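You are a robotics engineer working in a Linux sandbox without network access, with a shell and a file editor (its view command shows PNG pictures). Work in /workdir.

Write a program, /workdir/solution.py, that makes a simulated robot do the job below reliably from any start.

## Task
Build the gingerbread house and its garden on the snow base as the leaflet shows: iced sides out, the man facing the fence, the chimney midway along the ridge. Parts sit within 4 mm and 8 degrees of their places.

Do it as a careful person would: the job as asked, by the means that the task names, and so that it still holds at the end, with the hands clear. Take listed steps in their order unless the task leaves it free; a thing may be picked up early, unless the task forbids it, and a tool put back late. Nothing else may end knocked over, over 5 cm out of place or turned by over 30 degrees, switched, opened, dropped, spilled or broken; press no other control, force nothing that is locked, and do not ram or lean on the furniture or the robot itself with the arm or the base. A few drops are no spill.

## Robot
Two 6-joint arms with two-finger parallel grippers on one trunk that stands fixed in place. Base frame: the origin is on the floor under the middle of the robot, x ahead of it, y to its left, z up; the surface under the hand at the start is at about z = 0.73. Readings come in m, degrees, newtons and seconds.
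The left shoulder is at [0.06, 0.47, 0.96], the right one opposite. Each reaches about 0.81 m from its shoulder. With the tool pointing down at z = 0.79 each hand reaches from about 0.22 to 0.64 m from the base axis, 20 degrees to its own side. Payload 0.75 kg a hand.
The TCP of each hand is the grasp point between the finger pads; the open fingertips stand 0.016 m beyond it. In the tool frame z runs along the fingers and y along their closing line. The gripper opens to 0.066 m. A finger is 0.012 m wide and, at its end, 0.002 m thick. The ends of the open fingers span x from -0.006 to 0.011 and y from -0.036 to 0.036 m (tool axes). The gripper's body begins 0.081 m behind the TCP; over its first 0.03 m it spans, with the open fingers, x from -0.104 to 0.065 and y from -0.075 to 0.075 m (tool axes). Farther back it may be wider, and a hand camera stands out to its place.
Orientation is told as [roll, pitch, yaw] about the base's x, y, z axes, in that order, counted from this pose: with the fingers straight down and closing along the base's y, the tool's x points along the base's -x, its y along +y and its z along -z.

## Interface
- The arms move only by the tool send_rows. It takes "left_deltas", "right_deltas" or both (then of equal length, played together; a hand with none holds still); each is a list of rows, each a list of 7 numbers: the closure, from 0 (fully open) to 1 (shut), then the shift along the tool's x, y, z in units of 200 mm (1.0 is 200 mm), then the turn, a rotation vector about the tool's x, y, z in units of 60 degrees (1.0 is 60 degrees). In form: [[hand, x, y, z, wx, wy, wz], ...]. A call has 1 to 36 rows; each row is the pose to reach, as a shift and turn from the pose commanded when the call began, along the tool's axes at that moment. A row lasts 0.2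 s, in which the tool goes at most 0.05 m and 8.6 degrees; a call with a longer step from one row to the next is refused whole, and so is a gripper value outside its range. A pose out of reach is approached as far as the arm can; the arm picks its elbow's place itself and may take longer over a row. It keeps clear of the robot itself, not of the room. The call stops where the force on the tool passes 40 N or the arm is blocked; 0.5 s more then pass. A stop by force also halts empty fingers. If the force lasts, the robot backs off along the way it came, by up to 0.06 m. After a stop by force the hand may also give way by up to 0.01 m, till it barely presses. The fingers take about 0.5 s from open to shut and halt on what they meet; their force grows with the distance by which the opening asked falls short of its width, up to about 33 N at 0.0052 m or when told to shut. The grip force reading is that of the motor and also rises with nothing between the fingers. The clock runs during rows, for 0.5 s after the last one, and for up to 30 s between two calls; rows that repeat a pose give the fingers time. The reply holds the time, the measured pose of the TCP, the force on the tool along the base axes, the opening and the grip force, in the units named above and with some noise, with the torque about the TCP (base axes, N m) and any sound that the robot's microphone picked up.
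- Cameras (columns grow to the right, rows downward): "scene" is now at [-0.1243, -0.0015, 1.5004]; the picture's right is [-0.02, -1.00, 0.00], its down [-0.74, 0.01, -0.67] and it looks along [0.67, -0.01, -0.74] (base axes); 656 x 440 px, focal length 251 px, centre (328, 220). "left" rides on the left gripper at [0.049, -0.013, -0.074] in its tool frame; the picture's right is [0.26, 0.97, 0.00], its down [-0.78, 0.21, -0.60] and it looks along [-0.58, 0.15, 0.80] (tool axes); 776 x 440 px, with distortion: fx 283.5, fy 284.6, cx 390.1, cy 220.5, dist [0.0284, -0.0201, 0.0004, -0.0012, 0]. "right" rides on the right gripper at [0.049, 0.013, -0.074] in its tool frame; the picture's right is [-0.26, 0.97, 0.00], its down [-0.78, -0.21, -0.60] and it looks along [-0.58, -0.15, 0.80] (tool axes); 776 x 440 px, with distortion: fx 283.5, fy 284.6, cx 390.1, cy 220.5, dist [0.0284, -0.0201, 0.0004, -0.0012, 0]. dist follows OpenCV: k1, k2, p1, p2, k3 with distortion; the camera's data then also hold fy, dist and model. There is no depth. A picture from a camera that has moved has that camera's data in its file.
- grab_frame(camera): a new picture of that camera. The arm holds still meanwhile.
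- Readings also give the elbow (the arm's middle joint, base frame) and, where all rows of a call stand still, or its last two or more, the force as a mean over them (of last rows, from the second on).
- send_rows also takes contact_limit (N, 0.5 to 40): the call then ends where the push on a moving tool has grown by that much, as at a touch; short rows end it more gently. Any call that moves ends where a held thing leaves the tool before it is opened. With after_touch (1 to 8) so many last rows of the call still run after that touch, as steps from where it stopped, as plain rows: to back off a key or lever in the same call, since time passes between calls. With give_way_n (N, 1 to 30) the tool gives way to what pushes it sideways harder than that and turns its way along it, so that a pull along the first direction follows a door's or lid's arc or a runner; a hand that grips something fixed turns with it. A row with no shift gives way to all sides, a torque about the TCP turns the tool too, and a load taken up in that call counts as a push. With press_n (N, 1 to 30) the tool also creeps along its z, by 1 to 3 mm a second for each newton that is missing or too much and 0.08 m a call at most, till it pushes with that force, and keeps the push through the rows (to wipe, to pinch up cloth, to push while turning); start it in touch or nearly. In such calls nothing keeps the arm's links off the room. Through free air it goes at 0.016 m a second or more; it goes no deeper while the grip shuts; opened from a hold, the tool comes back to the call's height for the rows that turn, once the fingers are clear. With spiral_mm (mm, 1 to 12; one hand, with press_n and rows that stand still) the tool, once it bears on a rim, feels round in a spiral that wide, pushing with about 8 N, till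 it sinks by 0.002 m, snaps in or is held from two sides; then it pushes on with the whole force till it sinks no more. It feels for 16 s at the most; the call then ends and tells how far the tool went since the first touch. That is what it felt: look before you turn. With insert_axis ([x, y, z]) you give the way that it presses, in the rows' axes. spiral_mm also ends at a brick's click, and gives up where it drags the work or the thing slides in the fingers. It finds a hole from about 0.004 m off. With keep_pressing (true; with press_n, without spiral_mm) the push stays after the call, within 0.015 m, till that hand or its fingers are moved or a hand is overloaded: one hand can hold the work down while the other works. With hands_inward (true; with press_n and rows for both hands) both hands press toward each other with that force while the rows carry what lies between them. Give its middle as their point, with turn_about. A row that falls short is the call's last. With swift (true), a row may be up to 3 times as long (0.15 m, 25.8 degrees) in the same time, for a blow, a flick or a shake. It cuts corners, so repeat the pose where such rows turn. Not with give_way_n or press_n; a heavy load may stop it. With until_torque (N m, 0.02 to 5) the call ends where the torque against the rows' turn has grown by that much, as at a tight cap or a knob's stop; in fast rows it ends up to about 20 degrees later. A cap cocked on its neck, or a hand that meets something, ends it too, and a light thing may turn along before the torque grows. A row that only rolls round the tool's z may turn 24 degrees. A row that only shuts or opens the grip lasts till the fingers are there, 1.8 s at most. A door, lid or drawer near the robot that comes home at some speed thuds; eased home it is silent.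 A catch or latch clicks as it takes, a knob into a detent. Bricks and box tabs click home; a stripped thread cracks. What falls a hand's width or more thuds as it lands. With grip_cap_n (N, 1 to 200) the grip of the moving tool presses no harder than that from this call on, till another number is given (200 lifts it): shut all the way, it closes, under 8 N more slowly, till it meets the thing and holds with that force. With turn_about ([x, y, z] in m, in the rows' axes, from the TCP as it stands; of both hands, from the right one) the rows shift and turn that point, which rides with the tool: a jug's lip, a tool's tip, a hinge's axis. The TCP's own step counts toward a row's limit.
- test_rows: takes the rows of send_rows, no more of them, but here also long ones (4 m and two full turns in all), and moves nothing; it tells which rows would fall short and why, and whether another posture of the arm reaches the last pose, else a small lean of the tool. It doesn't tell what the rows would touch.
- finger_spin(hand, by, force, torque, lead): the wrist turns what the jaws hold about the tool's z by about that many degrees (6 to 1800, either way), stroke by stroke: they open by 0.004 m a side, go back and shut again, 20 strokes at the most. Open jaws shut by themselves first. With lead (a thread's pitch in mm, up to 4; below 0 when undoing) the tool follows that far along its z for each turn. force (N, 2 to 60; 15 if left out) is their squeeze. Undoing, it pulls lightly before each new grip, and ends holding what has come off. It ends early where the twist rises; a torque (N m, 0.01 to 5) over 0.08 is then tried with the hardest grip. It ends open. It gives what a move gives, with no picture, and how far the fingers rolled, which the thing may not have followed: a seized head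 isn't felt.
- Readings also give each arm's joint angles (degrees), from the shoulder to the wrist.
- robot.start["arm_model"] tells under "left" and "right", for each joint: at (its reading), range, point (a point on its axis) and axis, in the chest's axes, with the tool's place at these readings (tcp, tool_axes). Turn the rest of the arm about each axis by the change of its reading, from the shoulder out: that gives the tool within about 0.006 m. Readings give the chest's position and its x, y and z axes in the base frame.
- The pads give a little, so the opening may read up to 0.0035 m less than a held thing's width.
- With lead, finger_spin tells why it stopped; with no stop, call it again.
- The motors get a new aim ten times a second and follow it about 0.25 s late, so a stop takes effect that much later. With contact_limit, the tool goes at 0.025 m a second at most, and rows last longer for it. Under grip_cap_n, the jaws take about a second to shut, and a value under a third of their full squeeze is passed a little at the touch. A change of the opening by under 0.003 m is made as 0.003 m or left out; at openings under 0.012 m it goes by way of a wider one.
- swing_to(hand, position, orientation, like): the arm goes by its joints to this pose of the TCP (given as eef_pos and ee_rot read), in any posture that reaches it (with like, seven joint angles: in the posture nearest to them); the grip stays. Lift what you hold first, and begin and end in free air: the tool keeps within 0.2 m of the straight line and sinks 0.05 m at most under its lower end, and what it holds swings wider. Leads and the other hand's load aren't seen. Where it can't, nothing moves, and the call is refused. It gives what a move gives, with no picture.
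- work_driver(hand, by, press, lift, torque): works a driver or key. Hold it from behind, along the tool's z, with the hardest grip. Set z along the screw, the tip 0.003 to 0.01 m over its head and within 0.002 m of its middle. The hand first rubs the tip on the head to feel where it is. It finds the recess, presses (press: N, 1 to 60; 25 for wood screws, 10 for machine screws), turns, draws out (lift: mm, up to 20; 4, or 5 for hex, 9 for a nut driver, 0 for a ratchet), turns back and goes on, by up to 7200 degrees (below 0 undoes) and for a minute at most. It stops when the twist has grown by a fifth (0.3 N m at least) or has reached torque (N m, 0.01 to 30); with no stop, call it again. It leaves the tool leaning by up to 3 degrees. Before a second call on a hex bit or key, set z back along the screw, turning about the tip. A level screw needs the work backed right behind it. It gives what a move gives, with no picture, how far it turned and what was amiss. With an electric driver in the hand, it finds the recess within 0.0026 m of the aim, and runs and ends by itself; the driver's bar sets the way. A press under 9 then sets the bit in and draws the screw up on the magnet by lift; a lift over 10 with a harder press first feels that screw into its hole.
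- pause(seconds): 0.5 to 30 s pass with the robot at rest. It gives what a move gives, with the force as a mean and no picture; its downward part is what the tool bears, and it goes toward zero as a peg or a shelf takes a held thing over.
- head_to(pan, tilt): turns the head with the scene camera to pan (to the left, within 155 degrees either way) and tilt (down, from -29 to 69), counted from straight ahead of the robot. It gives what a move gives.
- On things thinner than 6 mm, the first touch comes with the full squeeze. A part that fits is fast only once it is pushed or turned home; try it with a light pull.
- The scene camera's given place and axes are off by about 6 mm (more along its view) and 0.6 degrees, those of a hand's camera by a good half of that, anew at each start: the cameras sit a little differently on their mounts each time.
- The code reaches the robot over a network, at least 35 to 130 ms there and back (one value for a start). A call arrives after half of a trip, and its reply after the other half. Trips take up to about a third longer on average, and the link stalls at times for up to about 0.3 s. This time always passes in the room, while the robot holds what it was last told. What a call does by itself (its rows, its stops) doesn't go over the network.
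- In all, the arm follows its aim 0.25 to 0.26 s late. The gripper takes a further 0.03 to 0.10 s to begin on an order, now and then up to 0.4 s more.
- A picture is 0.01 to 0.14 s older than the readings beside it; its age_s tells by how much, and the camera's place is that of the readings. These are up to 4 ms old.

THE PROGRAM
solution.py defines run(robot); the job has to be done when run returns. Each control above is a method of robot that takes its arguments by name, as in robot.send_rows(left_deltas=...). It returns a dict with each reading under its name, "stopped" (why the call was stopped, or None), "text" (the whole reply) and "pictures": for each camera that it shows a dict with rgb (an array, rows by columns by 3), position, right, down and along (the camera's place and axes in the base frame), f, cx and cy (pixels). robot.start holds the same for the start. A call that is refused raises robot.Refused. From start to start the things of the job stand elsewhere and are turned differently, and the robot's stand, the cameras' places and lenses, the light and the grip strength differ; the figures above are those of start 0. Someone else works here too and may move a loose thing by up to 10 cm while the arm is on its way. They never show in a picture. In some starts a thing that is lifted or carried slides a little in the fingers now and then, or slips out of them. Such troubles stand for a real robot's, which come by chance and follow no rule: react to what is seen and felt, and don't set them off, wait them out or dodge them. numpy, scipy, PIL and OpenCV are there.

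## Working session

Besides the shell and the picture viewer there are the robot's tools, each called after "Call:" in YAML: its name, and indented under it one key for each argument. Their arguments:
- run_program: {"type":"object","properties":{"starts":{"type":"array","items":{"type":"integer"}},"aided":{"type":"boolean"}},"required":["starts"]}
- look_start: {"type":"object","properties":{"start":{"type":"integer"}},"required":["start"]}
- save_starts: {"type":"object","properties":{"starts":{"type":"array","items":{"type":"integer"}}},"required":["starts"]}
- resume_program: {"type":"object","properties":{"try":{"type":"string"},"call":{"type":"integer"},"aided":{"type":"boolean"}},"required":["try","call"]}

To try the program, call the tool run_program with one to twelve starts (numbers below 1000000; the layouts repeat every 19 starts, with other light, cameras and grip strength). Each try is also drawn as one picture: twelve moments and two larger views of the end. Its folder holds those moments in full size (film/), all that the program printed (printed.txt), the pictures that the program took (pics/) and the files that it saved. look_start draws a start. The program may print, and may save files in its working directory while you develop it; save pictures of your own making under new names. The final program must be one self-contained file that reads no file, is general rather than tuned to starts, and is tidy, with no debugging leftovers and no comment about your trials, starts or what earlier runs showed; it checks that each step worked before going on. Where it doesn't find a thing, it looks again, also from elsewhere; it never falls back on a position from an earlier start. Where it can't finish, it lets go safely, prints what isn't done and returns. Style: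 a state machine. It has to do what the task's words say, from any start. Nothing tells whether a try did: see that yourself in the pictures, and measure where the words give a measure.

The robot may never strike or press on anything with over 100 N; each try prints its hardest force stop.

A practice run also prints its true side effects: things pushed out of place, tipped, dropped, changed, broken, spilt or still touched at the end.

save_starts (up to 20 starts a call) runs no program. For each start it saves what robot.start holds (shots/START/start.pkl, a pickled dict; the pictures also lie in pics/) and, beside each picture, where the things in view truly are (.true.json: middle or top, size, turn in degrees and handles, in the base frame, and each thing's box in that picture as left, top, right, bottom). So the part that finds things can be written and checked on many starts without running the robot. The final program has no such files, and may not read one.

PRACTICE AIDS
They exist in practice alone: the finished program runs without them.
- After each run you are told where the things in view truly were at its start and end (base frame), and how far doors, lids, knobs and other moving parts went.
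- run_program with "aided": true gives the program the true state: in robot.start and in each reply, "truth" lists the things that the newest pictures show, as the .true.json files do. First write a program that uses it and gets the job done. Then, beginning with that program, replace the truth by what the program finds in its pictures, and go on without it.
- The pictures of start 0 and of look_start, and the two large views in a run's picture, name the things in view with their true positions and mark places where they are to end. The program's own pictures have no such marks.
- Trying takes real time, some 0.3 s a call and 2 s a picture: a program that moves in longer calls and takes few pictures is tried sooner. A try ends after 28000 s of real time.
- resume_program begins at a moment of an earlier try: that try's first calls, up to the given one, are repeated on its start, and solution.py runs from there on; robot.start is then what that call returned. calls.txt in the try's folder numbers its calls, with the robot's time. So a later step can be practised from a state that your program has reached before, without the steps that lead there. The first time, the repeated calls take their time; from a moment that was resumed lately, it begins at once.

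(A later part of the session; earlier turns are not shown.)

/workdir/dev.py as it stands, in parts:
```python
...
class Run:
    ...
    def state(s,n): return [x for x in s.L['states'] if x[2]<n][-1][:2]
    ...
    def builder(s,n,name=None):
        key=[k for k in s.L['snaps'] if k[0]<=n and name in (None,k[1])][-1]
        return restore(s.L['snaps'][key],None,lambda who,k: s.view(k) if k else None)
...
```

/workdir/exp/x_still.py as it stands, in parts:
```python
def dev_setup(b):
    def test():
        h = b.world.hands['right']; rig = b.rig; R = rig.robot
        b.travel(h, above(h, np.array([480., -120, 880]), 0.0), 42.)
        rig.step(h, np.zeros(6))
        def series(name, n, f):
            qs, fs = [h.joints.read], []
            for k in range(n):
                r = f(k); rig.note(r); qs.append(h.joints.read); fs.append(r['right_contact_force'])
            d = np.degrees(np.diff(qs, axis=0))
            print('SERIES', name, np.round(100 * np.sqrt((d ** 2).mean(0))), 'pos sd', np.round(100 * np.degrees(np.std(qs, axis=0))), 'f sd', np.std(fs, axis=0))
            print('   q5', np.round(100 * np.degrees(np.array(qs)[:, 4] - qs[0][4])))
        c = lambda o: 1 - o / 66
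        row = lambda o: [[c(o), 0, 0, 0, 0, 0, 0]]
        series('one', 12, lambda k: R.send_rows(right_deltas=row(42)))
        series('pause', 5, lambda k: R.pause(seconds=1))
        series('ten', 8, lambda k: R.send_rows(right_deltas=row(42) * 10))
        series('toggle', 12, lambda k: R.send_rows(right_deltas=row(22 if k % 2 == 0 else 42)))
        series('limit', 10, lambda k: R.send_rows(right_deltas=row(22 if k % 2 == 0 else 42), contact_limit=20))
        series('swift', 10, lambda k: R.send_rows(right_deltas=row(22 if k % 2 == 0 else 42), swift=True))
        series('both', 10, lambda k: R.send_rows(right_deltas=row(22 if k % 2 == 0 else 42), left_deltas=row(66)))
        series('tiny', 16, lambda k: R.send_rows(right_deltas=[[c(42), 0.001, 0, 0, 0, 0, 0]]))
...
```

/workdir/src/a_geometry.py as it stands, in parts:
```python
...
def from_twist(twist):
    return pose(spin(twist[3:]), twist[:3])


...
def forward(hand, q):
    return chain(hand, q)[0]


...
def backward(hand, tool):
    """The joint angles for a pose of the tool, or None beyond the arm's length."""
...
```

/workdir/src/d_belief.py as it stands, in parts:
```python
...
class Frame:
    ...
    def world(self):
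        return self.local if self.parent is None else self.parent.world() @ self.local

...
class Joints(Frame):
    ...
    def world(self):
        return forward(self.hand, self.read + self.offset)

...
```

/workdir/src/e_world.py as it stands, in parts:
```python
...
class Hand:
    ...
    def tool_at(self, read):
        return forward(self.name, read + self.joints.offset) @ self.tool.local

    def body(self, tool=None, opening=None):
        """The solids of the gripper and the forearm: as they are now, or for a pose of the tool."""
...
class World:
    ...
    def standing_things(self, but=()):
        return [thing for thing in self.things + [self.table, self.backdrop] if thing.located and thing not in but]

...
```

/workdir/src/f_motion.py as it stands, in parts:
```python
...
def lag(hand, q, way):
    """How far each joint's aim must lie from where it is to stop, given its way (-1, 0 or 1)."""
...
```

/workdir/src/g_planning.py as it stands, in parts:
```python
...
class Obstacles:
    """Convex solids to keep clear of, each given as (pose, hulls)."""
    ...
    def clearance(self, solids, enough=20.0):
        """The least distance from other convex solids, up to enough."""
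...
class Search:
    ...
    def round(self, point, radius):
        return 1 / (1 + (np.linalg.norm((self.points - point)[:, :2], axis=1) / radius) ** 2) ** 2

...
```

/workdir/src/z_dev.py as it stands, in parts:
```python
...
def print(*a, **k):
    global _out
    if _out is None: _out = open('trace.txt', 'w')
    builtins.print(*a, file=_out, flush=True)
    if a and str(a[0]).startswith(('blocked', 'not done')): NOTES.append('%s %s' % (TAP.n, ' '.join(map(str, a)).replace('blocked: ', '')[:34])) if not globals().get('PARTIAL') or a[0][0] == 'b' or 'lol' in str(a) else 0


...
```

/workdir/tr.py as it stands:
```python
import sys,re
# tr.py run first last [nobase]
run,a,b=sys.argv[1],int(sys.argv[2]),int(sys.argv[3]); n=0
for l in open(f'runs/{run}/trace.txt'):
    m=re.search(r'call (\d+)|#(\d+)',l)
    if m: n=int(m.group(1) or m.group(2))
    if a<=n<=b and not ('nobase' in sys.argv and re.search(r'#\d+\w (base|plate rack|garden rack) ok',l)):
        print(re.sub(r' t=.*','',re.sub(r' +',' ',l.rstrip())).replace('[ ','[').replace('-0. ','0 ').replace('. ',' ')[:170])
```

```bash
cd /workdir; cat > jumps.py <<'E'
"""Parts that turn up at a new place while the program was working on something else."""
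import pickle,glob,numpy as np,sys
for d in sorted(glob.glob(f'runs/{sys.argv[1]}_start*')):
    L=pickle.load(open(d+'/log.pkl','rb')); seen={}; out=[]; base=None
    st=lambda n:([('','',0)]+[s for s in L['states'] if s[2]<n])[-1]
    for i,c in enumerate([(0,0,L['start'])]+L['calls']):
        tr=c[2].get('truth') or []
        for t in tr:
            if t['name']=='snow base': base=(np.array(t['centre'])*1000,np.radians(t['yaw']))
        for t in tr:
            k=t['name']; p=np.array(t['centre'])*1000; name,spot,_=st(i); own=k.split()[-1] in (spot or '').split()
            a=base[1]; q=np.array([[np.cos(a),np.sin(a),0],[-np.sin(a),np.cos(a),0],[0,0,1]])@(p-base[0]); old=seen.setdefault(k,[])
            if old:
                O=np.array(old); dist=np.linalg.norm(O[:,0]-p,axis=1).min(); d2=np.linalg.norm(O[:,1]-q,axis=1).min() if k!='snow base' else 99
                if min(dist,d2)>7 and name!='slide_base' and not own and i: out.append('%s @%d moved %.0f to %s %s tilt %s'%(k[-9:],i,dist,q.round(),(name,spot),t['tilt']))
            old.append((p,q))
    if out: print(d[9:],out[:4])
E
python3 jumps.py 044 | cut -c1-420;  python3 jumps.py 034 | cut -c1-420
```

```text
start1 [" lollipop @13 moved 130 to [383.  -1.  -5.] ('take_bearings', None) tilt 90"]
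start10 [" lollipop @126 moved 91 to [346. 196.   3.] ('bring', 'back gable') tilt 90", "bread man @509 moved 23 to [-13. -56.  25.] ('align', 'right lollipop') tilt 52", "d chimney @715 moved 12 to [ -1.  48. 146.] ('hand_over', 'man') tilt 6"]
start11 [" lollipop @10 moved 84 to [ 304. -149.    8.] ('take_bearings', None) tilt 66"]
start15 [" lollipop @114 moved 128 to [327. 115.   3.] ('bring', 'back gable') tilt 90"]
start16 [" lollipop @697 moved 208 to [-107.   68.   31.] ('approach', 'left fence') tilt 0"]
start4 [" lollipop @435 moved 140 to [296.   4.   3.] ('post', 'left pointed tree half') tilt 90"]
start5 [" lollipop @114 moved 176 to [246. 203.   3.] ('bring', 'back gable') tilt 90"]
start6 [" lollipop @59 moved 198 to [225. 221.   3.] ('bring', 'left wall') tilt 90", " lollipop @320 moved 18 to [ 373. -102.   26.] ('approach', 'chimney') tilt 0", " lollipop @368 moved 17 to [245.  49.   3.] ('bring', 'left forked tree half') tilt 90"]
start8 [" lollipop @85 moved 65 to [370. 182.  26.] ('bring', 'right wall') tilt 0"]
start0 [" lollipop @140 moved 298 to [138. 205.   3.] ('bring', 'back gable') tilt 90"]
start1 [" lollipop @13 moved 130 to [383.  -1.  -5.] ('take_bearings', None) tilt 90"]
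start14 [" lollipop @13 moved 95 to [ -24. -376.    6.] ('take_bearings', None) tilt 97"]
start3 [" lollipop @279 moved 168 to [275. 206.   3.] ('bring', 'left roof panel') tilt 90"]
start4 [" lollipop @335 moved 139 to [298.  14.   3.] ('post', 'left forked tree half') tilt 90"]
start9 ["bread man @611 moved 44 to [  2. -36.  12.] ('balance', 'right lollipop') tilt 90"]
```

```bash
cd /workdir; cat > tmp/a.py <<'E'
from dev import *
R=Run('044_start10')
for n in list(range(503,512))+list(range(710,720)):
    c=R.calls[n-1]; r=c[2]; tr={t['name'].split()[-1]:t for t in r.get('truth',[])}
    print(n,R.state(n)[0],c[0][:4],[(k[0],len(v)) for k,v in c[1].items() if 'delt' in k] or c[1].get('camera'),r.get('left_eef_pos'),r.get('right_eef_pos'),[(k,tr[k]['centre'],tr[k]['tilt']) for k in (('man',) if n<600 else ('chimney',)) if k in tr])
E
python3 tmp/a.py | cut -c1-200; python3 tr.py 044_start10 690 798 | grep -v "^ [a-z]* *[a-z]* \(ok\|NO\)\|seat\|nudge" | cut -c1-200
```

```text
503 align send [('r', 5)] [0.5519, 0.0999, 0.8714] [0.563, -0.0118, 0.8316] [('man', [0.38, -0.015, 0.777], 0)]
504 align grab left None None [('man', [0.38, -0.015, 0.777], 0)]
505 align grab right None None [('man', [0.38, -0.015, 0.777], 0)]
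506 align send [('r', 2)] [0.5521, 0.0998, 0.8714] [0.5664, -0.0108, 0.8312] [('man', [0.38, -0.015, 0.777], 0)]
507 align send [('r', 2)] [0.5522, 0.0997, 0.8714] [0.5648, -0.0111, 0.826] [('man', [0.38, -0.015, 0.777], 0)]
508 align send [('r', 1)] [0.5523, 0.0997, 0.8713] [0.5635, -0.013, 0.8259] [('man', [0.38, -0.015, 0.777], 0)]
509 align send [('r', 4)] [0.5524, 0.0996, 0.8713] [0.5616, -0.0119, 0.8248] [('man', [0.395, -0.032, 0.771], 52)]
510 align send [('r', 4)] [0.5525, 0.0993, 0.8711] [0.5608, -0.0129, 0.8202] [('man', [0.394, -0.028, 0.771], 71)]
511 align send [('r', 3)] [0.5525, 0.0993, 0.8711] [0.5611, -0.0111, 0.831] [('man', [0.394, -0.028, 0.771], 71)]
710 grip send [('r', 2)] [0.2509, 0.5263, 1.0525] [0.4005, -0.024, 0.7842] [('chimney', [0.462, 0.027, 0.89], 0)]
711 grip send [('r', 3)] [0.2507, 0.5263, 1.0524] [0.4017, -0.021, 0.7789] [('chimney', [0.462, 0.027, 0.89], 0)]
712 grip send [('r', 1)] [0.2507, 0.5263, 1.0521] [0.4008, -0.0204, 0.7778] [('chimney', [0.462, 0.027, 0.89], 0)]
713 grip send [('r', 8)] [0.2505, 0.5262, 1.052] [0.4008, -0.0198, 0.8106] [('chimney', [0.462, 0.027, 0.89], 0)]
714 grip grab right None None [('chimney', [0.462, 0.027, 0.89], 0)]
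715 hand_over send [('r', 36)] [0.25, 0.5259, 1.0518] [0.3419, -0.0592, 0.9565] [('chimney', [0.47, 0.039, 0.892], 6)]
716 hand_over send [('r', 12)] [0.2499, 0.5259, 1.0518] [0.3686, -0.0732, 0.903] [('chimney', [0.47, 0.039, 0.892], 6)]
717 approach send [('l', 23)] [0.2891, -0.0453, 0.9587] [0.3682, -0.0734, 0.9019] [('chimney', [0.47, 0.039, 0.892], 6)]
718 approach grab left None None [('chimney', [0.47, 0.039, 0.892], 6)]
719 approach grab right None None [('chimney', [0.47, 0.039, 0.892], 6)]
CHOOSE [man] call 692
 grasp right [-28.6 29.9 12.7 -158.4 6.1 -57.7] 5.9 [387.4 -31.6 770.3]
APPROACH [man] call 692
CHOOSE [man] call 694
BEGIN_SEARCH [man] call 694
SCAN [man] call 697
EXAMINE [man] call 700
 identify man near [398.4 -14.9 762.8] e44 [401.4 -15.4 757.8] [0 0.2 10 ] true [408 -12 758.] -109.0 90
CHOOSE [man] call 704
 grasp right [17.5 28.6 17.4 -165.6 -3.1 29.2] 4.0 [401.4 -15.4 757.8]
APPROACH [man] call 704
GRIP [man] call 709
 held [0.6 0.3 2.3 -1.6 -0.8 2.4] 8.6
STEER [man] call 714
HAND_OVER [man] call 714
 grasp left [-4.8 48.7 0 -29.6 110.4 -110.4] 0.9 final [358.1 -63.6 892.1]
APPROACH [man] call 716
GRIP [man] call 722
 held [-1.1 -0.1 1.6 -0.5 0.9 -0.7] 6.3
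STEER [man] call 729
BRING [man] call 729
POST [man] call 732
 held [-1.4 0.1 2 -0.4 0.9 -1.1] 6.3
ALIGN [man] call 736
 held [-1.3 0.1 1.8 -0.5 1 -1.1] 6.3
INSERT [man] call 741
 held [-1.2 0 1.6 -0.5 1.2 -1.1] 6.3
RELEASE [man] call 747
INSPECT [man] call 749
 RESULT man True jams 1 [0.6 1.5] [0.4 -0.2 0.4] true [-0.4 0.5 0.5 1 0 ]
CHOOSE [man] call 751
REVIEW [None] call 751
 errors [('left wall', 0.4, 0.6), ('right wal', 0.7, 0.3), ('back gabl', 1.3, 2.3), ('front gab', 0.8, 0.9), ('left roof', 2.9, 0.6), ('right roo', 3.9, 3.6), ('chimney',
CHOOSE [None] call 758
 grasp left [0.9 39.4 0 -10.7 122 -122 ] 0.1 final [464.9 35.3 889.9]
APPROACH [chimney] call 758
GRIP [chimney] call 763
 held [2.1 -0.2 -2 0.1 -0.7 0.2] 23.0
STEER [chimney] call 770
BRING [chimney] call 770
POST [chimney] call 772
 held [0.3 -0.1 -0.1 -0.1 0.1 0.6] 23.0
ALIGN [chimney] call 775
 held [0.3 0 -0.2 -0.3 0.2 0.5] 23.0
INSERT [chimney] call 785
 held [0.4 -0.1 -0.3 -0.3 0.4 0.6] 22.8
RELEASE [chimney] call 791
INSPECT [chimney] call 793
 RESULT chimney True jams 1 [1.5 1.7] [-0.9 0.9 0.7] true [-0.4 1.2 1.5 -1 0 ]
CHOOSE [chimney] call 795
FINISH [None] call 795
FINAL left wall [-0.8 1 0.5 -1 0 ]
FINAL right wall [-0.2 -1.3 0.5 -1 0 ]
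FINAL back gable [0.1 -0.5 1 -1 1 ]
FINAL front gable [-1.1 0.1 1 -1 1 ]
FINAL left roof panel [-2.7 0.2 -0.6 -1 45 ]
FINAL right roof panel [1 -1.2 -0.6 -1 45 ]
FINAL chimney [-0.4 1.2 1.5 -1 0 ]
FINAL left forked tree half [-0.8 0.7 0 -1 0 ]
FINAL right forked tree half [-1.9 0 0 0 0 ]
FINAL left pointed tree half [-1.5 1.5 0 0 0 ]
FINAL right pointed tree half [-1.7 1.4 0 -1 0 ]
FINAL man [-0.4 0.5 0.5 1 0 ]
FINAL right lollipop [-0.4 -0.6 0.6 0 0 ]
FINAL left lollipop None
FINAL left fence [-1.3 -0.1 0 0 0 ]
FINAL right fence [-1.9 -0.6 0 -1 0 ]
```

```bash
cd /workdir; cat > tmp/a.py <<'E'
from dev import *
R=Run('044_start10'); b=R.builder(714,'steer'); w=b.world; h=w.hands['right']
rows=R.calls[714][1]['right_deltas']; T0=forward('right',b.rig.aim['right'])
for k,r in enumerate([[0]*7]+rows):
    q=backward('right',T0@from_twist(np.array(r[1:])*np.repeat([200,np.radians(60)],3))); q=q-lag('right',q,0); T=h.tool_at(q)
    if k%2==0 and k<24:
        d=sorted((round(Obstacles([(t.world(),[t.hull])]).clearance(h.body(T),60),1),t.name) for t in w.standing_things([h.held]))[:3]
        print(k,T[:3,3].round(),np.degrees(q).round(),d)
E
python3 tmp/a.py | sed 's/np.float64//g' | cut -c1-200; python3 show.py 044_start10 709,714,718,719 0.8 2
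```

```text
0 [404. -29. 815.] [ 54.  37.  87.  -9.  29. -13.] [((0.7), 'roof'), ((6.0), 'roof'), ((14.8), 'front gable')]
2 [404. -30. 838.] [ 54.  34.  86.  -8.  32. -14.] [((5.3), 'roof'), ((9.0), 'roof'), ((16.7), 'front gable')]
4 [403. -30. 882.] [ 54.  30.  84.  -7.  38. -15.] [((7.0), 'roof'), ((9.1), 'roof'), ((18.3), 'front gable')]
6 [403. -31. 925.] [ 54.  27.  81.  -6.  45. -16.] [((25.5), 'roof'), ((30.2), 'roof'), ((33.6), 'front gable')]
8 [402. -31. 968.] [ 54.  25.  76.  -5.  52. -17.] [((56.0), 'chimney'), (60, 'back gable'), (60, 'backdrop')]
10 [399. -34. 990.] [ 54.  24.  74.  -3.  57. -14.] [(60, 'back gable'), (60, 'backdrop'), (60, 'base')]
12 [389. -41. 974.] [52. 23. 76.  3. 57. -5.] [(60, 'back gable'), (60, 'backdrop'), (60, 'base')]
14 [380. -46. 964.] [51. 23. 78.  8. 58.  3.] [(60, 'back gable'), (60, 'backdrop'), (60, 'base')]
16 [371. -50. 956.] [49. 23. 80. 14. 59. 12.] [(60, 'back gable'), (60, 'backdrop'), (60, 'base')]
18 [363. -53. 950.] [48. 23. 82. 19. 59. 20.] [((59.8), 'roof'), (60, 'back gable'), (60, 'backdrop')]
20 [355. -56. 946.] [47. 23. 83. 25. 60. 29.] [(60, 'back gable'), (60, 'backdrop'), (60, 'base')]
22 [348. -58. 944.] [45. 23. 85. 30. 61. 37.] [(60, 'back gable'), (60, 'backdrop'), (60, 'base')]
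```

View /workdir/tmp/m.png

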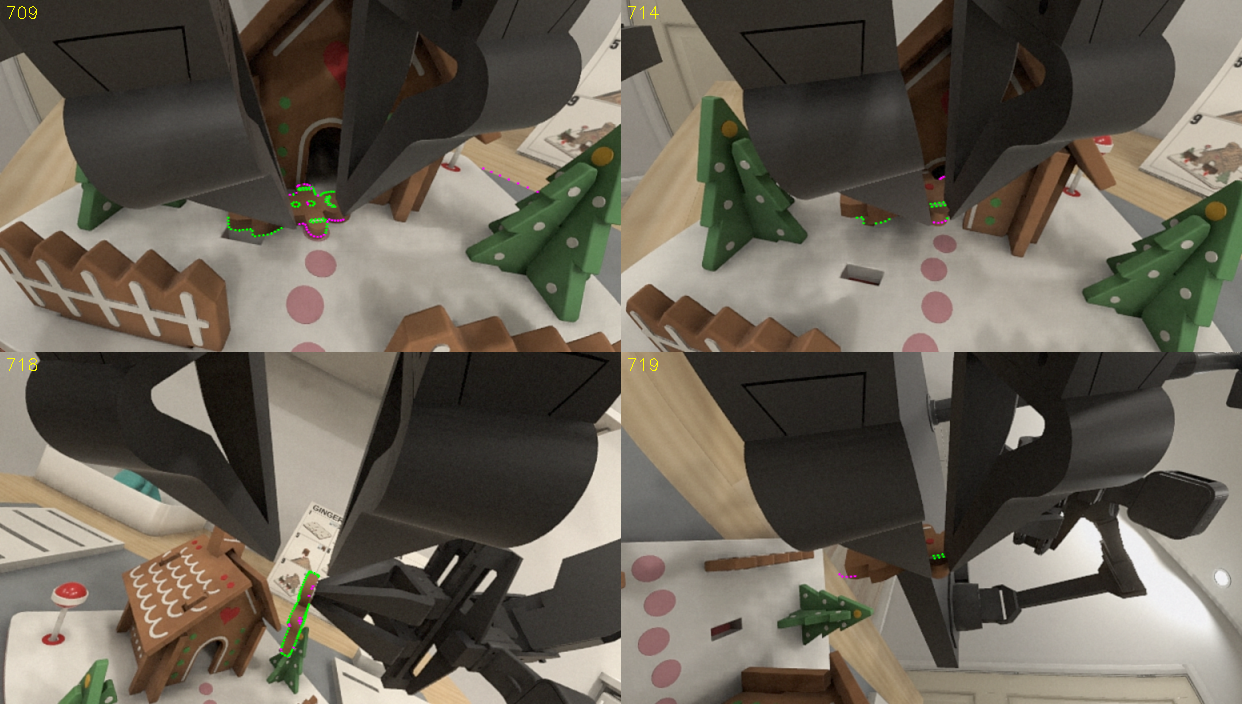

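```bash
cd /workdir && wc -l src/* && cat src/h_builder.py
```

```text
   157 src/a_geometry.py
   318 src/b_shapes.py
   311 src/c_vision.py
    96 src/d_belief.py
   241 src/e_world.py
   207 src/f_motion.py
   578 src/g_planning.py
   560 src/h_builder.py
   188 src/z_dev.py
  2656 total
# ---------------------------------------------------------------- the state machine

PARKED = {name: shift(250, side * 520, 1050) @ pose(FINGERS_DOWN) for name, side in zip(HANDS, (1, -1))}
HEAD_POSES = ((0, 48), (12, 42), (-12, 54))
GRIP_FORCE = {"wall": 20, "front gable": 20, "back gable": 20, "roof": 20, "lollipop": 12}
LIGHT_GRIP_FORCE = 15
PAD_STIFFNESS = 5.0  # N/mm; fingers that are told to shut fully meet a thin part with their whole force


def shake(count, degrees):
    """A small circling of the wrist over some rows, which dies away at the end."""
    phase = np.arange(count) * 2 * np.pi / 4.5
    size = np.radians(degrees) * np.clip((count - 1 - np.arange(count)) / 2, 0, 1)
    return np.outer(size * np.cos(phase), np.eye(6)[3]) + np.outer(size * np.sin(phase), np.eye(6)[4])


def differ(a, b, distance, angle):
    return (np.array(gap(a, b)) > (distance, angle)).any()


class Builder:
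    """Each state is a method that does one step, checks it and returns the next state."""

    def __init__(self, robot):
        self.world, self.spots, self.attempts = World(), leaflet(), Counter()
        self.rig = Rig(robot, self.world)
        self.wanted = self.spot = self.part = self.hand = self.grasp = self.hold = self.variant = self.search = None
        self.passes = self.jams = 0

    def run(self, state):
        while state:
            try:
                state = state()
            except Blocked as trouble:
                print("blocked:", trouble)
                state = self.back_off
            except Dropped:
                state = self.note_drop
        for spot in self.spots:
            if not spot.done:
                print("not done:", spot.name)

    # ---- helpers

    def may(self, attempt, times):
        """Counts an attempt, and tells whether it is within its allowance."""
        self.attempts[attempt] += 1
        return self.attempts[attempt] <= times

    def again(self, attempt, times):
        """The same for an attempt within the present try at a place."""
        return self.may((attempt, self.wanted, self.wanted.tries), times)

    def travel(self, hand, goal, opening=None):
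        """Takes a hand to a pose by a clear way; its fingers narrow at the start or widen at the end."""
        other = self.world.other(hand)
        try:
            path = route(self.rig, hand, goal)
        except Blocked:
            if other.held or goal is PARKED[hand.name]:
                raise
            self.park(other)
            path = route(self.rig, hand, goal)
        widen = opening is not None and opening > hand.opening + 2
        if opening is not None and not widen:
            self.rig.set_opening(hand, opening)
        if differ(hand.tool.world(), goal, 1, 1):
            self.rig.play({hand: paced(hand.name, path, 22.0 if hand.held else 35.0)})
        if widen:
            self.rig.grip(hand, opening)

    def park(self, *hands):
        for hand in sorted(hands, key=lambda hand: -hand.tool.world()[2, 3]):
            if gap(hand.tool.world(), PARKED[hand.name])[0] > 60:
                self.travel(hand, PARKED[hand.name])

    def withdraw(self, hand, way):
        tool = shift(*way) @ hand.tool.world()
        self.rig.glide(hand, leaned(hand, tool, tool[:3, 3], elbow=26.0)[0], pace=6.0)

    def squeeze(self, hand):
        """Shuts the fingers on the part; tells whether they hold something of its width."""
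        force = GRIP_FORCE.get(self.part.name, LIGHT_GRIP_FORCE)
        with suppress(Blocked):
            self.rig.grip(hand, min(hand.grasp.width, 6) - force / PAD_STIFFNESS, grip_cap_n=force)
        return hand.grips() and -7 < hand.opening - hand.grasp.width < 5

    def draw_off(self, hand):
        self.withdraw(hand, -hand.tool.world()[:3, 2] * (hand.grasp.depth(self.part) + 15))

    def let_go(self, hand):
        hand.held = None
        self.rig.grip(hand, hand.grasp.opening)
        self.draw_off(hand)

    def study(self, hands, *things):
        """Takes pictures with the hands' cameras; returns the evidence for each of the things."""
        for hand in hands:
            self.rig.look(hand)
            if not hand.held and hand.opening > 60 and hand.calibrations < 3:
                hand.calibrations += self.world.calibrate(hand)
        return [self.world.observe(hands, thing, self.world.slacks(thing)) for thing in things]

    def study_seat(self):
        """Looks with both hands' cameras; returns the evidence for the base and for the part."""
        landmarks = [spot.part for spot in self.spots if spot.done and spot in (*self.spot.mates, *self.spot.close)]
        evidence = self.study(list(self.world.hands.values()), self.world.base, *landmarks, self.part)
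        return evidence[0], evidence[-1]

    def peer(self, points, weights, earlier):
        """Looks at weighted points from a side that earlier cameras didn't; returns the hand that looked."""
        world = self.world
        for hand, tool in plan_look(world, points, weights, [camera[:3, 3] for camera in earlier])[:5]:
            with suppress(NoWay):
                self.travel(hand, tool, FULL_OPENING)
                self.study([hand], world.base, *world.racks.values(), world.mat)
                return hand
        raise NoWay("no view of the place")

    def watch(self, tools, place):
        """Sends the idle hand to where it sees the part at a place, clear of the other's poses."""
        for vantage in plan_watch(self.world, self.hand, self.part, place, tools)[:6]:
            with suppress(NoWay):
                return self.travel(self.world.other(self.hand), vantage, FULL_OPENING)

    def set_pin(self, pin):
        """Lowers a hand's shut finger tips from just over the base into their slot."""
        hand, base, rig = pin.hand, self.world.base, self.rig
        for _ in range(4):
            over = shift(z=9) @ pin.tool(base.world())
            rig.settle(hand, over, TIP, (2, 1, 3))
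            rig.nudge(hand, TIP, carry(over, TIP), [Z, base.world()[:3, 0]], 1.0)
            rig.glide(hand, shift(z=-12) @ over, pace=4.0, free=False)
            if carry(inverse(base.world()) @ hand.tool.world(), TIP)[2] < -2:
                return
            rig.glide(hand, shift(z=5) @ over, pace=4.0)
            self.study([hand], base)
        raise Blocked("the finger tips miss the slot")

    def obstacles(self, part):
        return Obstacles(scenery(self.world, [part] + [spot.part for spot in self.spot.close if spot.done]))

    def targets(self):
        """The place that is to be filled, and the free ones where its part may stop over."""
        return [self.wanted] + [spot for spot in self.wanted.stopovers if not spot.done]

    def grip_tool(self, back=0.0):
        """The tool's pose for gripping the part, or so far back from it."""
        tool = taking(self.hand, self.part, self.grasp)[0] @ shift(z=-back)
        return leaned(self.hand, tool, tool[:3, 3], elbow=28.0)[0]

    def seat(self, back=0.0):
        """The part's pose so far back from where it is to be let go."""
        return self.world.base.world() @ shift(*self.spot.drift()) @ self.spot.short(self.variant, back)

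    def seat_tool(self, back):
        tool = self.seat(back) @ inverse(self.part.local)
        return leaned(self.hand, tool, carry(self.seat(back), self.spot.lead), elbow=24.0)[0]

    def short_of_seat(self):
        """How far the held part's lead is from its seat: along its way in, and across it."""
        miss = carry(inverse(self.seat()) @ self.part.world(), self.spot.lead) - self.spot.lead
        return -miss @ self.spot.way, np.linalg.norm(np.cross(miss, self.spot.way))

    def hold_changed(self):
        return differ(inverse(self.hold) @ shift(*TIP), inverse(self.part.local) @ shift(*TIP), 4, 8)

    def way_out(self):
        """The direction in which the part comes free."""
        seated = max(self.spot.error(self.part, self.world.base)) < 20
        return -self.part.world()[:3, :3] @ self.spot.way if seated else Z

    def onward(self):
        return self.steer if self.world.holder() else self.choose

    # ---- states: getting ready

    def survey(self):
        """Finds the mat, the racks and the base in the head's picture, from another angle if need be."""
        world = self.world
        if not self.may("survey", 8):
            return self.finish
        self.park(*world.hands.values())
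        head = self.rig.look_around(*HEAD_POSES[(self.attempts["survey"] - 1) % len(HEAD_POSES)])
        world.observe([head], world.mat)
        for thing in (*world.racks.values(), world.base):
            if not thing.located or world.observe([head], thing, world.slacks(thing)[:2]) < -2:
                guesses = [shift(x, y) @ thing.local for x, y in disc(0, 0, 75, 8)]
                guesses += [thing.local @ turn(Z, yaw) for yaw in range(0, 360, 20) if thing is world.base or not yaw]
                thing.located = world.hunt([head], thing, guesses, lying(45, 7)) > 5 or thing is not world.base
        if not world.base.located:
            return self.survey
        return self.steer if world.holder() else self.take_bearings

    def take_bearings(self):
        """Learns each arm's errors by looking at its rack and at the base."""
        world = self.world
        for hand, rack in zip(world.hands.values(), world.racks.values()):
            for thing, height, swivel in ((rack, 200, 0), (world.base, 150, 35), (world.base, 110, -35)):
                point = thing.world()[:3, 3] - 45 * unit((thing.centre() - SHOULDER[hand.name]) * (1, 1, 0))
                built = thing is world.base and any(spot.done for spot in self.spots)
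                self.travel(hand, above(hand, point, height + 90 * built, swivel), FULL_OPENING)
                evidence, = self.study([hand], thing)
            if evidence <= 0:
                world.base.located = False
                return self.survey
            self.park(hand)
        return self.choose

    def choose(self):
        """Takes up the leaflet's next step, with the part and the grasp that suit it best."""
        world = self.world
        due = (spot for spot in self.spots if not spot.done and all(mate.done for mate in spot.mates))
        spot = self.spot = self.wanted = next((spot for spot in due if spot.tries < spot.most_tries), None)
        if spot is None:
            return self.review if self.may("review", 2) else self.finish
        used = [other.part for other in self.spots if other.done]
        parts = [part for part in world.parts if part.name == spot.kind and part not in used]
        self.part = next((part for part in parts if not part.located and part.searches < 2), None)
        if self.part:
            return self.begin_search
        parts = [part for part in parts if part.located]
        if parts and differ(world.base.world(), stage(world, spot.hand), 22, 8) and self.may(("slide", spot.hand), 6):
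            return self.slide_base
        spot.tries += 1
        self.passes = 0
        plans = [(*plan_pick(world, part, spot, self.obstacles(part)), part) for part in parts]
        _, found, part = min(plans, key=lambda plan: plan[0] - 50 * (plan[2] is spot.part), default=(0, None, None))
        if found is None:
            return self.choose
        spot.part, self.part, (self.hand, self.grasp) = part, part, found
        return self.approach

    def slide_base(self):
        """Turns and shifts the base toward where the hand that builds next can reach all places."""
        world, rig = self.world, self.rig
        path, pins = plan_slide(world, stage(world, self.spot.hand), self.spots)
        self.park(*world.hands.values())
        for pin in pins:
            for height in (45, 16):
                self.travel(pin.hand, shift(z=height) @ pin.tool(world.base.world()), 0.0)
                if self.study([pin.hand], world.base)[0] <= 0:
                    return self.survey
            self.set_pin(pin)
        path = [world.base.world() @ inverse(path[0]) @ base for base in path]
        goal = path[-1]
        for _ in range(2):
            rig.play({pin.hand: [pin.hand.solve(shift(z=-2.5) @ pin.tool(base)) for base in path] for pin in pins}, False)
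            world.base.settle(world.mat, inverse(world.mat.world()) @ goal, lying(8, 4))
            if self.study([pin.hand for pin in pins], world.base)[0] <= 0 or not differ(world.base.world(), goal, 8, 3):
                break
            onward = goal @ inverse(world.base.world()) @ path[-1]
            path = [blend(path[-1], onward, share) for share in (0.3, 0.6, 0.9)]
        rig.play({pin.hand: paced(pin.hand.name, rig.line(pin.hand, shift(z=35) @ pin.hand.tool.world()), 8.0)
                  for pin in pins})
        evidence, = self.study([pin.hand for pin in pins], world.base)
        self.park(*world.hands.values())
        return self.choose if evidence > 0 else self.survey

    # ---- states: finding a part

    def begin_search(self):
        """Takes hints from the head's picture of where a missing part may be."""
        world, part = self.world, self.part
        part.searches += 1
        self.park(*world.hands.values())
        head = self.rig.look_around()
        for thing in (world.mat, world.base):
            world.observe([head], thing)
        self.search = Search(world, part, world.clues(head))
        return self.scan

    def scan(self):
        """Looks over the likeliest part of the table for a patch of the missing part's colour."""
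        search = self.search
        if len(search.cameras) >= 5:
            return self.choose
        hand = self.peer(search.points, search.weights, search.cameras)
        return self.examine if search.take_in(self.world.clues(hand)) else self.scan

    def examine(self):
        """Looks at a patch from two more sides, and works out how the part lies there."""
        world, part, spot = self.world, self.part, self.spot
        clues, near = [self.search.clues], self.search.patches[-1]
        points = near + lifted(disc(0, 0, part.radius * 0.4, 8), 4)
        for _ in range(2):
            clues.append(world.clues(self.peer(points, np.ones(len(points)), [clue.camera for clue in clues])))
        part.located = world.identify(part, clues, near) > 8
        if not part.located:
            return self.scan
        if max(spot.error(part, world.base)) > 12:
            return self.choose
        part.settle(world.base, inverse(world.base.world()) @ part.world(), spread(2, 3), shift(*part.middle))
        spot.part = part
        return self.inspect

    # ---- states: taking a part

    def approach(self):
        """Looks at the part from some way off and from just over it."""
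        world, hand, part = self.world, self.hand, self.part
        giver, before = world.holder(), part.local
        for backs, least in (((45, 25, 8), -3), ((8,), 0)):
            tools = [self.grip_tool(self.grasp.depth(part) + back) for back in backs]
            self.travel(hand, next((tool for tool in tools if joint_margin(hand.solve(tool)) > -2), tools[0]), self.grasp.opening)
            things = [part] if giver else [part.parent, part]
            evidence = self.study([hand, giver] if giver else [hand], *things)
            if evidence[-1] <= least and not giver:
                if evidence[0] < -5 and self.may(("survey for", part), 1):
                    return self.survey
                part.located, part.searches = False, 0
                return self.choose
            if differ(before @ shift(*part.middle), part.local @ shift(*part.middle), 9, 15):
                return self.onward()
        return self.grip

    def grip(self):
        """Closes on the part, gets it clear and sees how it sits between the fingers."""
        hand, part, grasp, rig = self.hand, self.part, self.grasp, self.rig
        giver, tool, way_out = self.world.holder(), self.grip_tool(), self.way_out()
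        rig.glide(hand, tool @ shift(z=-6), pace=8.0)
        if grasp.sink:
            rig.settle(hand, tool @ shift(z=-6), TIP, (2, 1, 3))
            rig.glide(hand, shift(z=-grasp.sink) @ tool, pace=3.0, free=False)
        else:
            rig.glide(hand, tool, pace=4.0)
            rig.settle(hand, tool, TIP, (1.5, 1.2, 1.5), 2)
        hand.held, hand.grasp = giver and part, grasp
        if not self.squeeze(hand):
            self.let_go(hand)
            return self.onward()
        planned = grasp.tool @ shift(*TIP)
        slip = to_twist(inverse(planned) @ inverse(part.world()) @ hand.tool.world() @ shift(*TIP))
        held = planned @ from_twist(slip * ((1, 0, 1, 1, 1, 1) if part.name == "lollipop" else (1, 0, 1, 0, 1, 0)))
        doubt = spread((1.2, 0.3, 1.2), (2, 2, 1) if grasp.final else 5)
        part.settle(hand.tool, shift(*TIP) @ inverse(held), doubt, held)
        hand.held = part
        if giver:
            self.let_go(giver)
        else:
            self.withdraw(hand, way_out * (40 if part.name == "lollipop" else max(32, self.spot.depth + 8)))
        self.study([hand, giver] if giver else [hand], part)
        return self.steer

    def steer(self):
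        """Decides whether the part can go to its place as it is held."""
        hand = self.hand = self.world.holder()
        self.hold, self.jams = self.part.local, 0
        if not self.again("steer", 10):
            return self.set_down
        hold = Grasp(inverse(self.hold), hand.grasp.width, 0.0)
        for spot in self.targets() if hand.grasp.final else ():
            self.variant = placing(self.world, hand, spot, hold, self.obstacles(self.part))[1]
            if self.variant is not None:
                self.spot = spot
                return self.bring
        return self.hand_over if self.passes < 6 else self.set_down

    def hand_over(self):
        """Holds the part out to the other hand, for a better grasp."""
        giver, taker = self.hand, self.world.other(self.hand)
        self.passes += 1
        plans = (plan_handover(self.world, giver, spot, self.obstacles(self.part)) for spot in self.targets())
        found = next(filter(None, plans), None)
        if found is None:
            return self.set_down
        self.park(taker)
        self.travel(giver, found[1] @ inverse(self.part.local))
        self.hand, self.grasp = taker, found[0]
        return self.approach

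    # ---- states: putting a part in its place

    def bring(self):
        """Makes sure that the base is still there, and carries the part to over its place."""
        if self.world.match(self.rig.look_around(), self.world.base, lying(3, 1)).evidence < -5:
            return self.survey
        self.travel(self.hand, self.seat_tool(self.spot.hover))
        return self.post

    def post(self):
        """Sends the idle hand to where it can watch the part go in, and checks how the part is held."""
        world, hand, part, spot = self.world, self.hand, self.part, self.spot
        tools = [self.seat_tool(back) for back in (spot.depth + 6, 0, spot.hover + 40)]
        tools.append(tools[1] @ shift(z=-hand.grasp.depth(part) - 20))
        self.watch(tools, self.seat(spot.depth + 6))
        base_seen, part_seen = self.study_seat()
        if base_seen <= 0:
            return self.survey
        if part_seen <= 0 or part.strayed:
            part_seen, part.strayed = world.rethink_hold(hand), False
        return self.align if part_seen > 0 and not self.hold_changed() else self.steer

    def align(self):
        """Lines the part up by eye, just short of where it engages."""
        hand, spot, rig = self.hand, self.spot, self.rig
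        if spot.hover > spot.depth + 25 and not self.jams:
            rig.glide(hand, self.seat_tool(spot.hover - 5), pace=5.0)
        rig.glide(hand, self.seat_tool(spot.depth + 6), pace=5.0)
        if self.study_seat()[1] <= 0 or self.hold_changed():
            self.withdraw(hand, self.way_out() * 12)
            return self.steer
        for back in (3, 2.5, 2):
            rig.glide(hand, self.seat_tool(spot.depth + back), pace=3.0)
            if self.short_of_seat()[1] < 2:
                break
        lead, mouth = carry(self.part.local, spot.lead), carry(self.seat(spot.depth), spot.lead)
        if spot.kind != "lollipop":
            rig.nudge(hand, lead, mouth, [self.seat()[:3, :3] @ spot.way])
            return self.insert
        rig.dip(hand, lead, mouth, 3.5)
        left, aside = self.short_of_seat()
        if left < spot.depth - 1.5 and aside < 4:
            return self.balance
        return self.align if self.again("dip", 8) else self.steer

    def insert(self):
        """Eases the part home in short pushes with a slight shake, and sees whether it is home."""
        hand, spot, rig = self.hand, self.spot, self.rig
        stalls, left = 0, self.short_of_seat()[0]
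        while left > 0.7 and stalls < 2:
            entering = left > spot.depth - 4 or stalls
            path = paced(hand.name, rig.line(hand, self.seat_tool(max(left - 8, -1.5))), 1.0 if entering else 2.5)
            path += path[-1:] * 6 * stalls
            rig.play({hand: path}, False, shake(len(path), (0.3 + 0.15 * (self.jams + stalls)) * bool(entering)))
            before, left = left, self.short_of_seat()[0]
            stalls = stalls + 1 if left > before - 3 else 0
        self.world.belief.loosen(self.world.base, lying(0.7, 0.3))
        if self.study_seat()[1] < -3:
            self.withdraw(hand, self.way_out() * (spot.depth + 6))
            return self.steer
        self.jams += 1
        left = self.short_of_seat()[0]
        engaged = left < spot.depth - 4
        if left < 2.5 or engaged and self.jams > 4:
            return self.release
        if self.jams > 4:
            self.withdraw(hand, self.way_out() * 15)
            return self.steer
        return self.insert if engaged and self.jams % 2 else self.align

    def balance(self):
        """Lowers a lollipop to just over the floor of its wide hole, centred, so that it comes to stand on its tip."""
        hand, rig = self.hand, self.rig
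        for _ in range(5):
            left = self.short_of_seat()[0]
            if left < 1:
                break
            rig.sink(hand, self.seat()[:3, 3], min(left, 3.0))
            rig.nudge(hand, self.part.local[:3, 3], self.seat()[:3, 3], [Z], 0.8)
        if self.study_seat()[1] < -3 or self.short_of_seat()[0] > self.spot.depth - 4:
            self.withdraw(hand, Z * (self.spot.depth + 6))
            return self.steer
        rig.nudge(hand, self.part.local[:3, 3], self.seat()[:3, 3], [Z])
        return self.release

    def release(self):
        """Opens the fingers as far as there is room; if they are caught between two parts, it tries higher up."""
        hand, part, width = self.hand, self.part, self.hand.grasp.width
        obstacles = Obstacles(scenery(self.world, [part]))
        opening = next((width + more for more in (14, 11)
                        if obstacles.clearance(gripper(hand.tool.world(), width + more)) > 2), width + 7)
        hand.held = None
        self.rig.grip(hand, opening)
        if hand.opening < min(opening - 3, width + 4) and self.again("open", 2):
            self.squeeze(hand)
            self.withdraw(hand, self.way_out() * 6)
            return self.release
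        doubt = spread((0.8, 0.8, 0.4), 6) if part.name == "lollipop" else spread(1.2, 2.5)
        part.settle(self.world.base, shift(*self.spot.drift()) @ self.variant, doubt, shift(*self.spot.lead))
        self.draw_off(hand)
        return self.inspect

    def inspect(self):
        """Checks that the part sits as the leaflet shows."""
        part, spot = self.part, self.spot
        part.located, part.searches = self.study_seat()[1] > 0, 0
        distance, angle = spot.error(part, self.world.base)
        spot.done = spot is self.wanted and part.located and distance < 3.2 and angle < spot.slant
        if not spot.done and part.located and spot.kind == "roof" and distance < 12 and self.again("press", 2):
            return self.press
        if spot.kind == "lollipop" and part.located and spot.slant < angle < 15:
            spot.let_go[:2, 3] = 0.8 * spot.let_go[:2, 3] - 0.3 * unit(part.local[:2, 2])
        return self.choose

    def press(self):
        """Presses a roof panel that stands proud down onto its pegs."""
        hand, rig = self.world.hands[self.spot.hand], self.rig
        point = carry(self.part.world(), (0, 58, 3))
        tool = above(hand, point, 0.0) @ shift(*-TIP)
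        self.travel(hand, shift(z=30) @ tool, 0.0)
        self.study_seat()
        point, before = carry(self.part.world(), (0, 58, 3)), point
        rig.glide(hand, shift(*point - before + 4 * Z) @ tool, pace=6.0)
        goal = carry(self.world.base.world() @ self.spot.local, (0, 58, 3)) - 3 * Z
        path = paced(hand.name, rig.line(hand, shift(*goal - before) @ tool), 2.0)
        rig.play({hand: path + path[-1:] * 6}, False, shake(len(path) + 6, 0.4))
        self.withdraw(hand, 40 * Z)
        self.part.settle(self.world.base, self.spot.local, spread(1.5, 3), shift(*self.spot.lead))
        return self.inspect

    def review(self):
        """Looks the work over from three sides, and takes up again what has been disturbed."""
        world, cameras = self.world, []
        done = [spot for spot in self.spots if spot.done]
        evidence = np.zeros(len(done))
        for _ in range(3 * bool(done)):
            points = np.array([spot.part.centre() + 12 * Z for spot in done])
            hand = self.peer(points, 1 / (1 + evidence.clip(0) / 10), cameras)
            cameras.append(hand.camera.world())
            evidence += [world.observe([hand], spot.part, world.slacks(spot.part)) for spot in done]
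        for spot, seen in zip(done, evidence):
            distance, angle = spot.error(spot.part, world.base)
            if (seen < -8 or distance > 4 or angle > spot.slant + 1.5) and not any(spot in other.mates for other in done):
                spot.done, spot.part.located = False, seen > 0
        return self.finish if all(spot.done for spot in done) else self.choose

    # ---- states: mishaps and the end

    def note_drop(self):
        """Gives up a part that has left the fingers as missing, near where it fell."""
        self.world.lose(self.part)
        for hand in self.world.hands.values():
            hand.held = None
        self.withdraw(self.hand, 25 * Z)
        return self.choose

    def set_down(self):
        """Lowers the held part onto a free patch and lets go of it."""
        hand = self.world.holder()
        found = plan_set_down(self.world, hand)
        if found is None:
            raise NoWay("no free patch to set the part down on")
        self.travel(hand, shift(z=30) @ found[0])
        self.rig.glide(hand, found[0], pace=4.0, free=False)
        self.world.lose(self.part)
        self.let_go(hand)
        return self.choose

    def back_off(self):
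        """Draws both hands back from whatever stopped them."""
        if not self.may("mishap", 30):
            return self.finish if self.may("finish", 3) else None
        for hand in self.world.hands.values():
            with suppress(Blocked):
                self.withdraw(hand, 35 * (self.way_out() if hand.held else unit(Z - 2 * hand.tool.world()[:3, 2])))
        return self.onward()

    def finish(self):
        """Lets go of what is still held, and takes the hands clear."""
        if self.world.holder():
            self.set_down()
        self.park(*self.world.hands.values())


def run(robot):
    builder = Builder(robot)
    builder.run(builder.survey)
```

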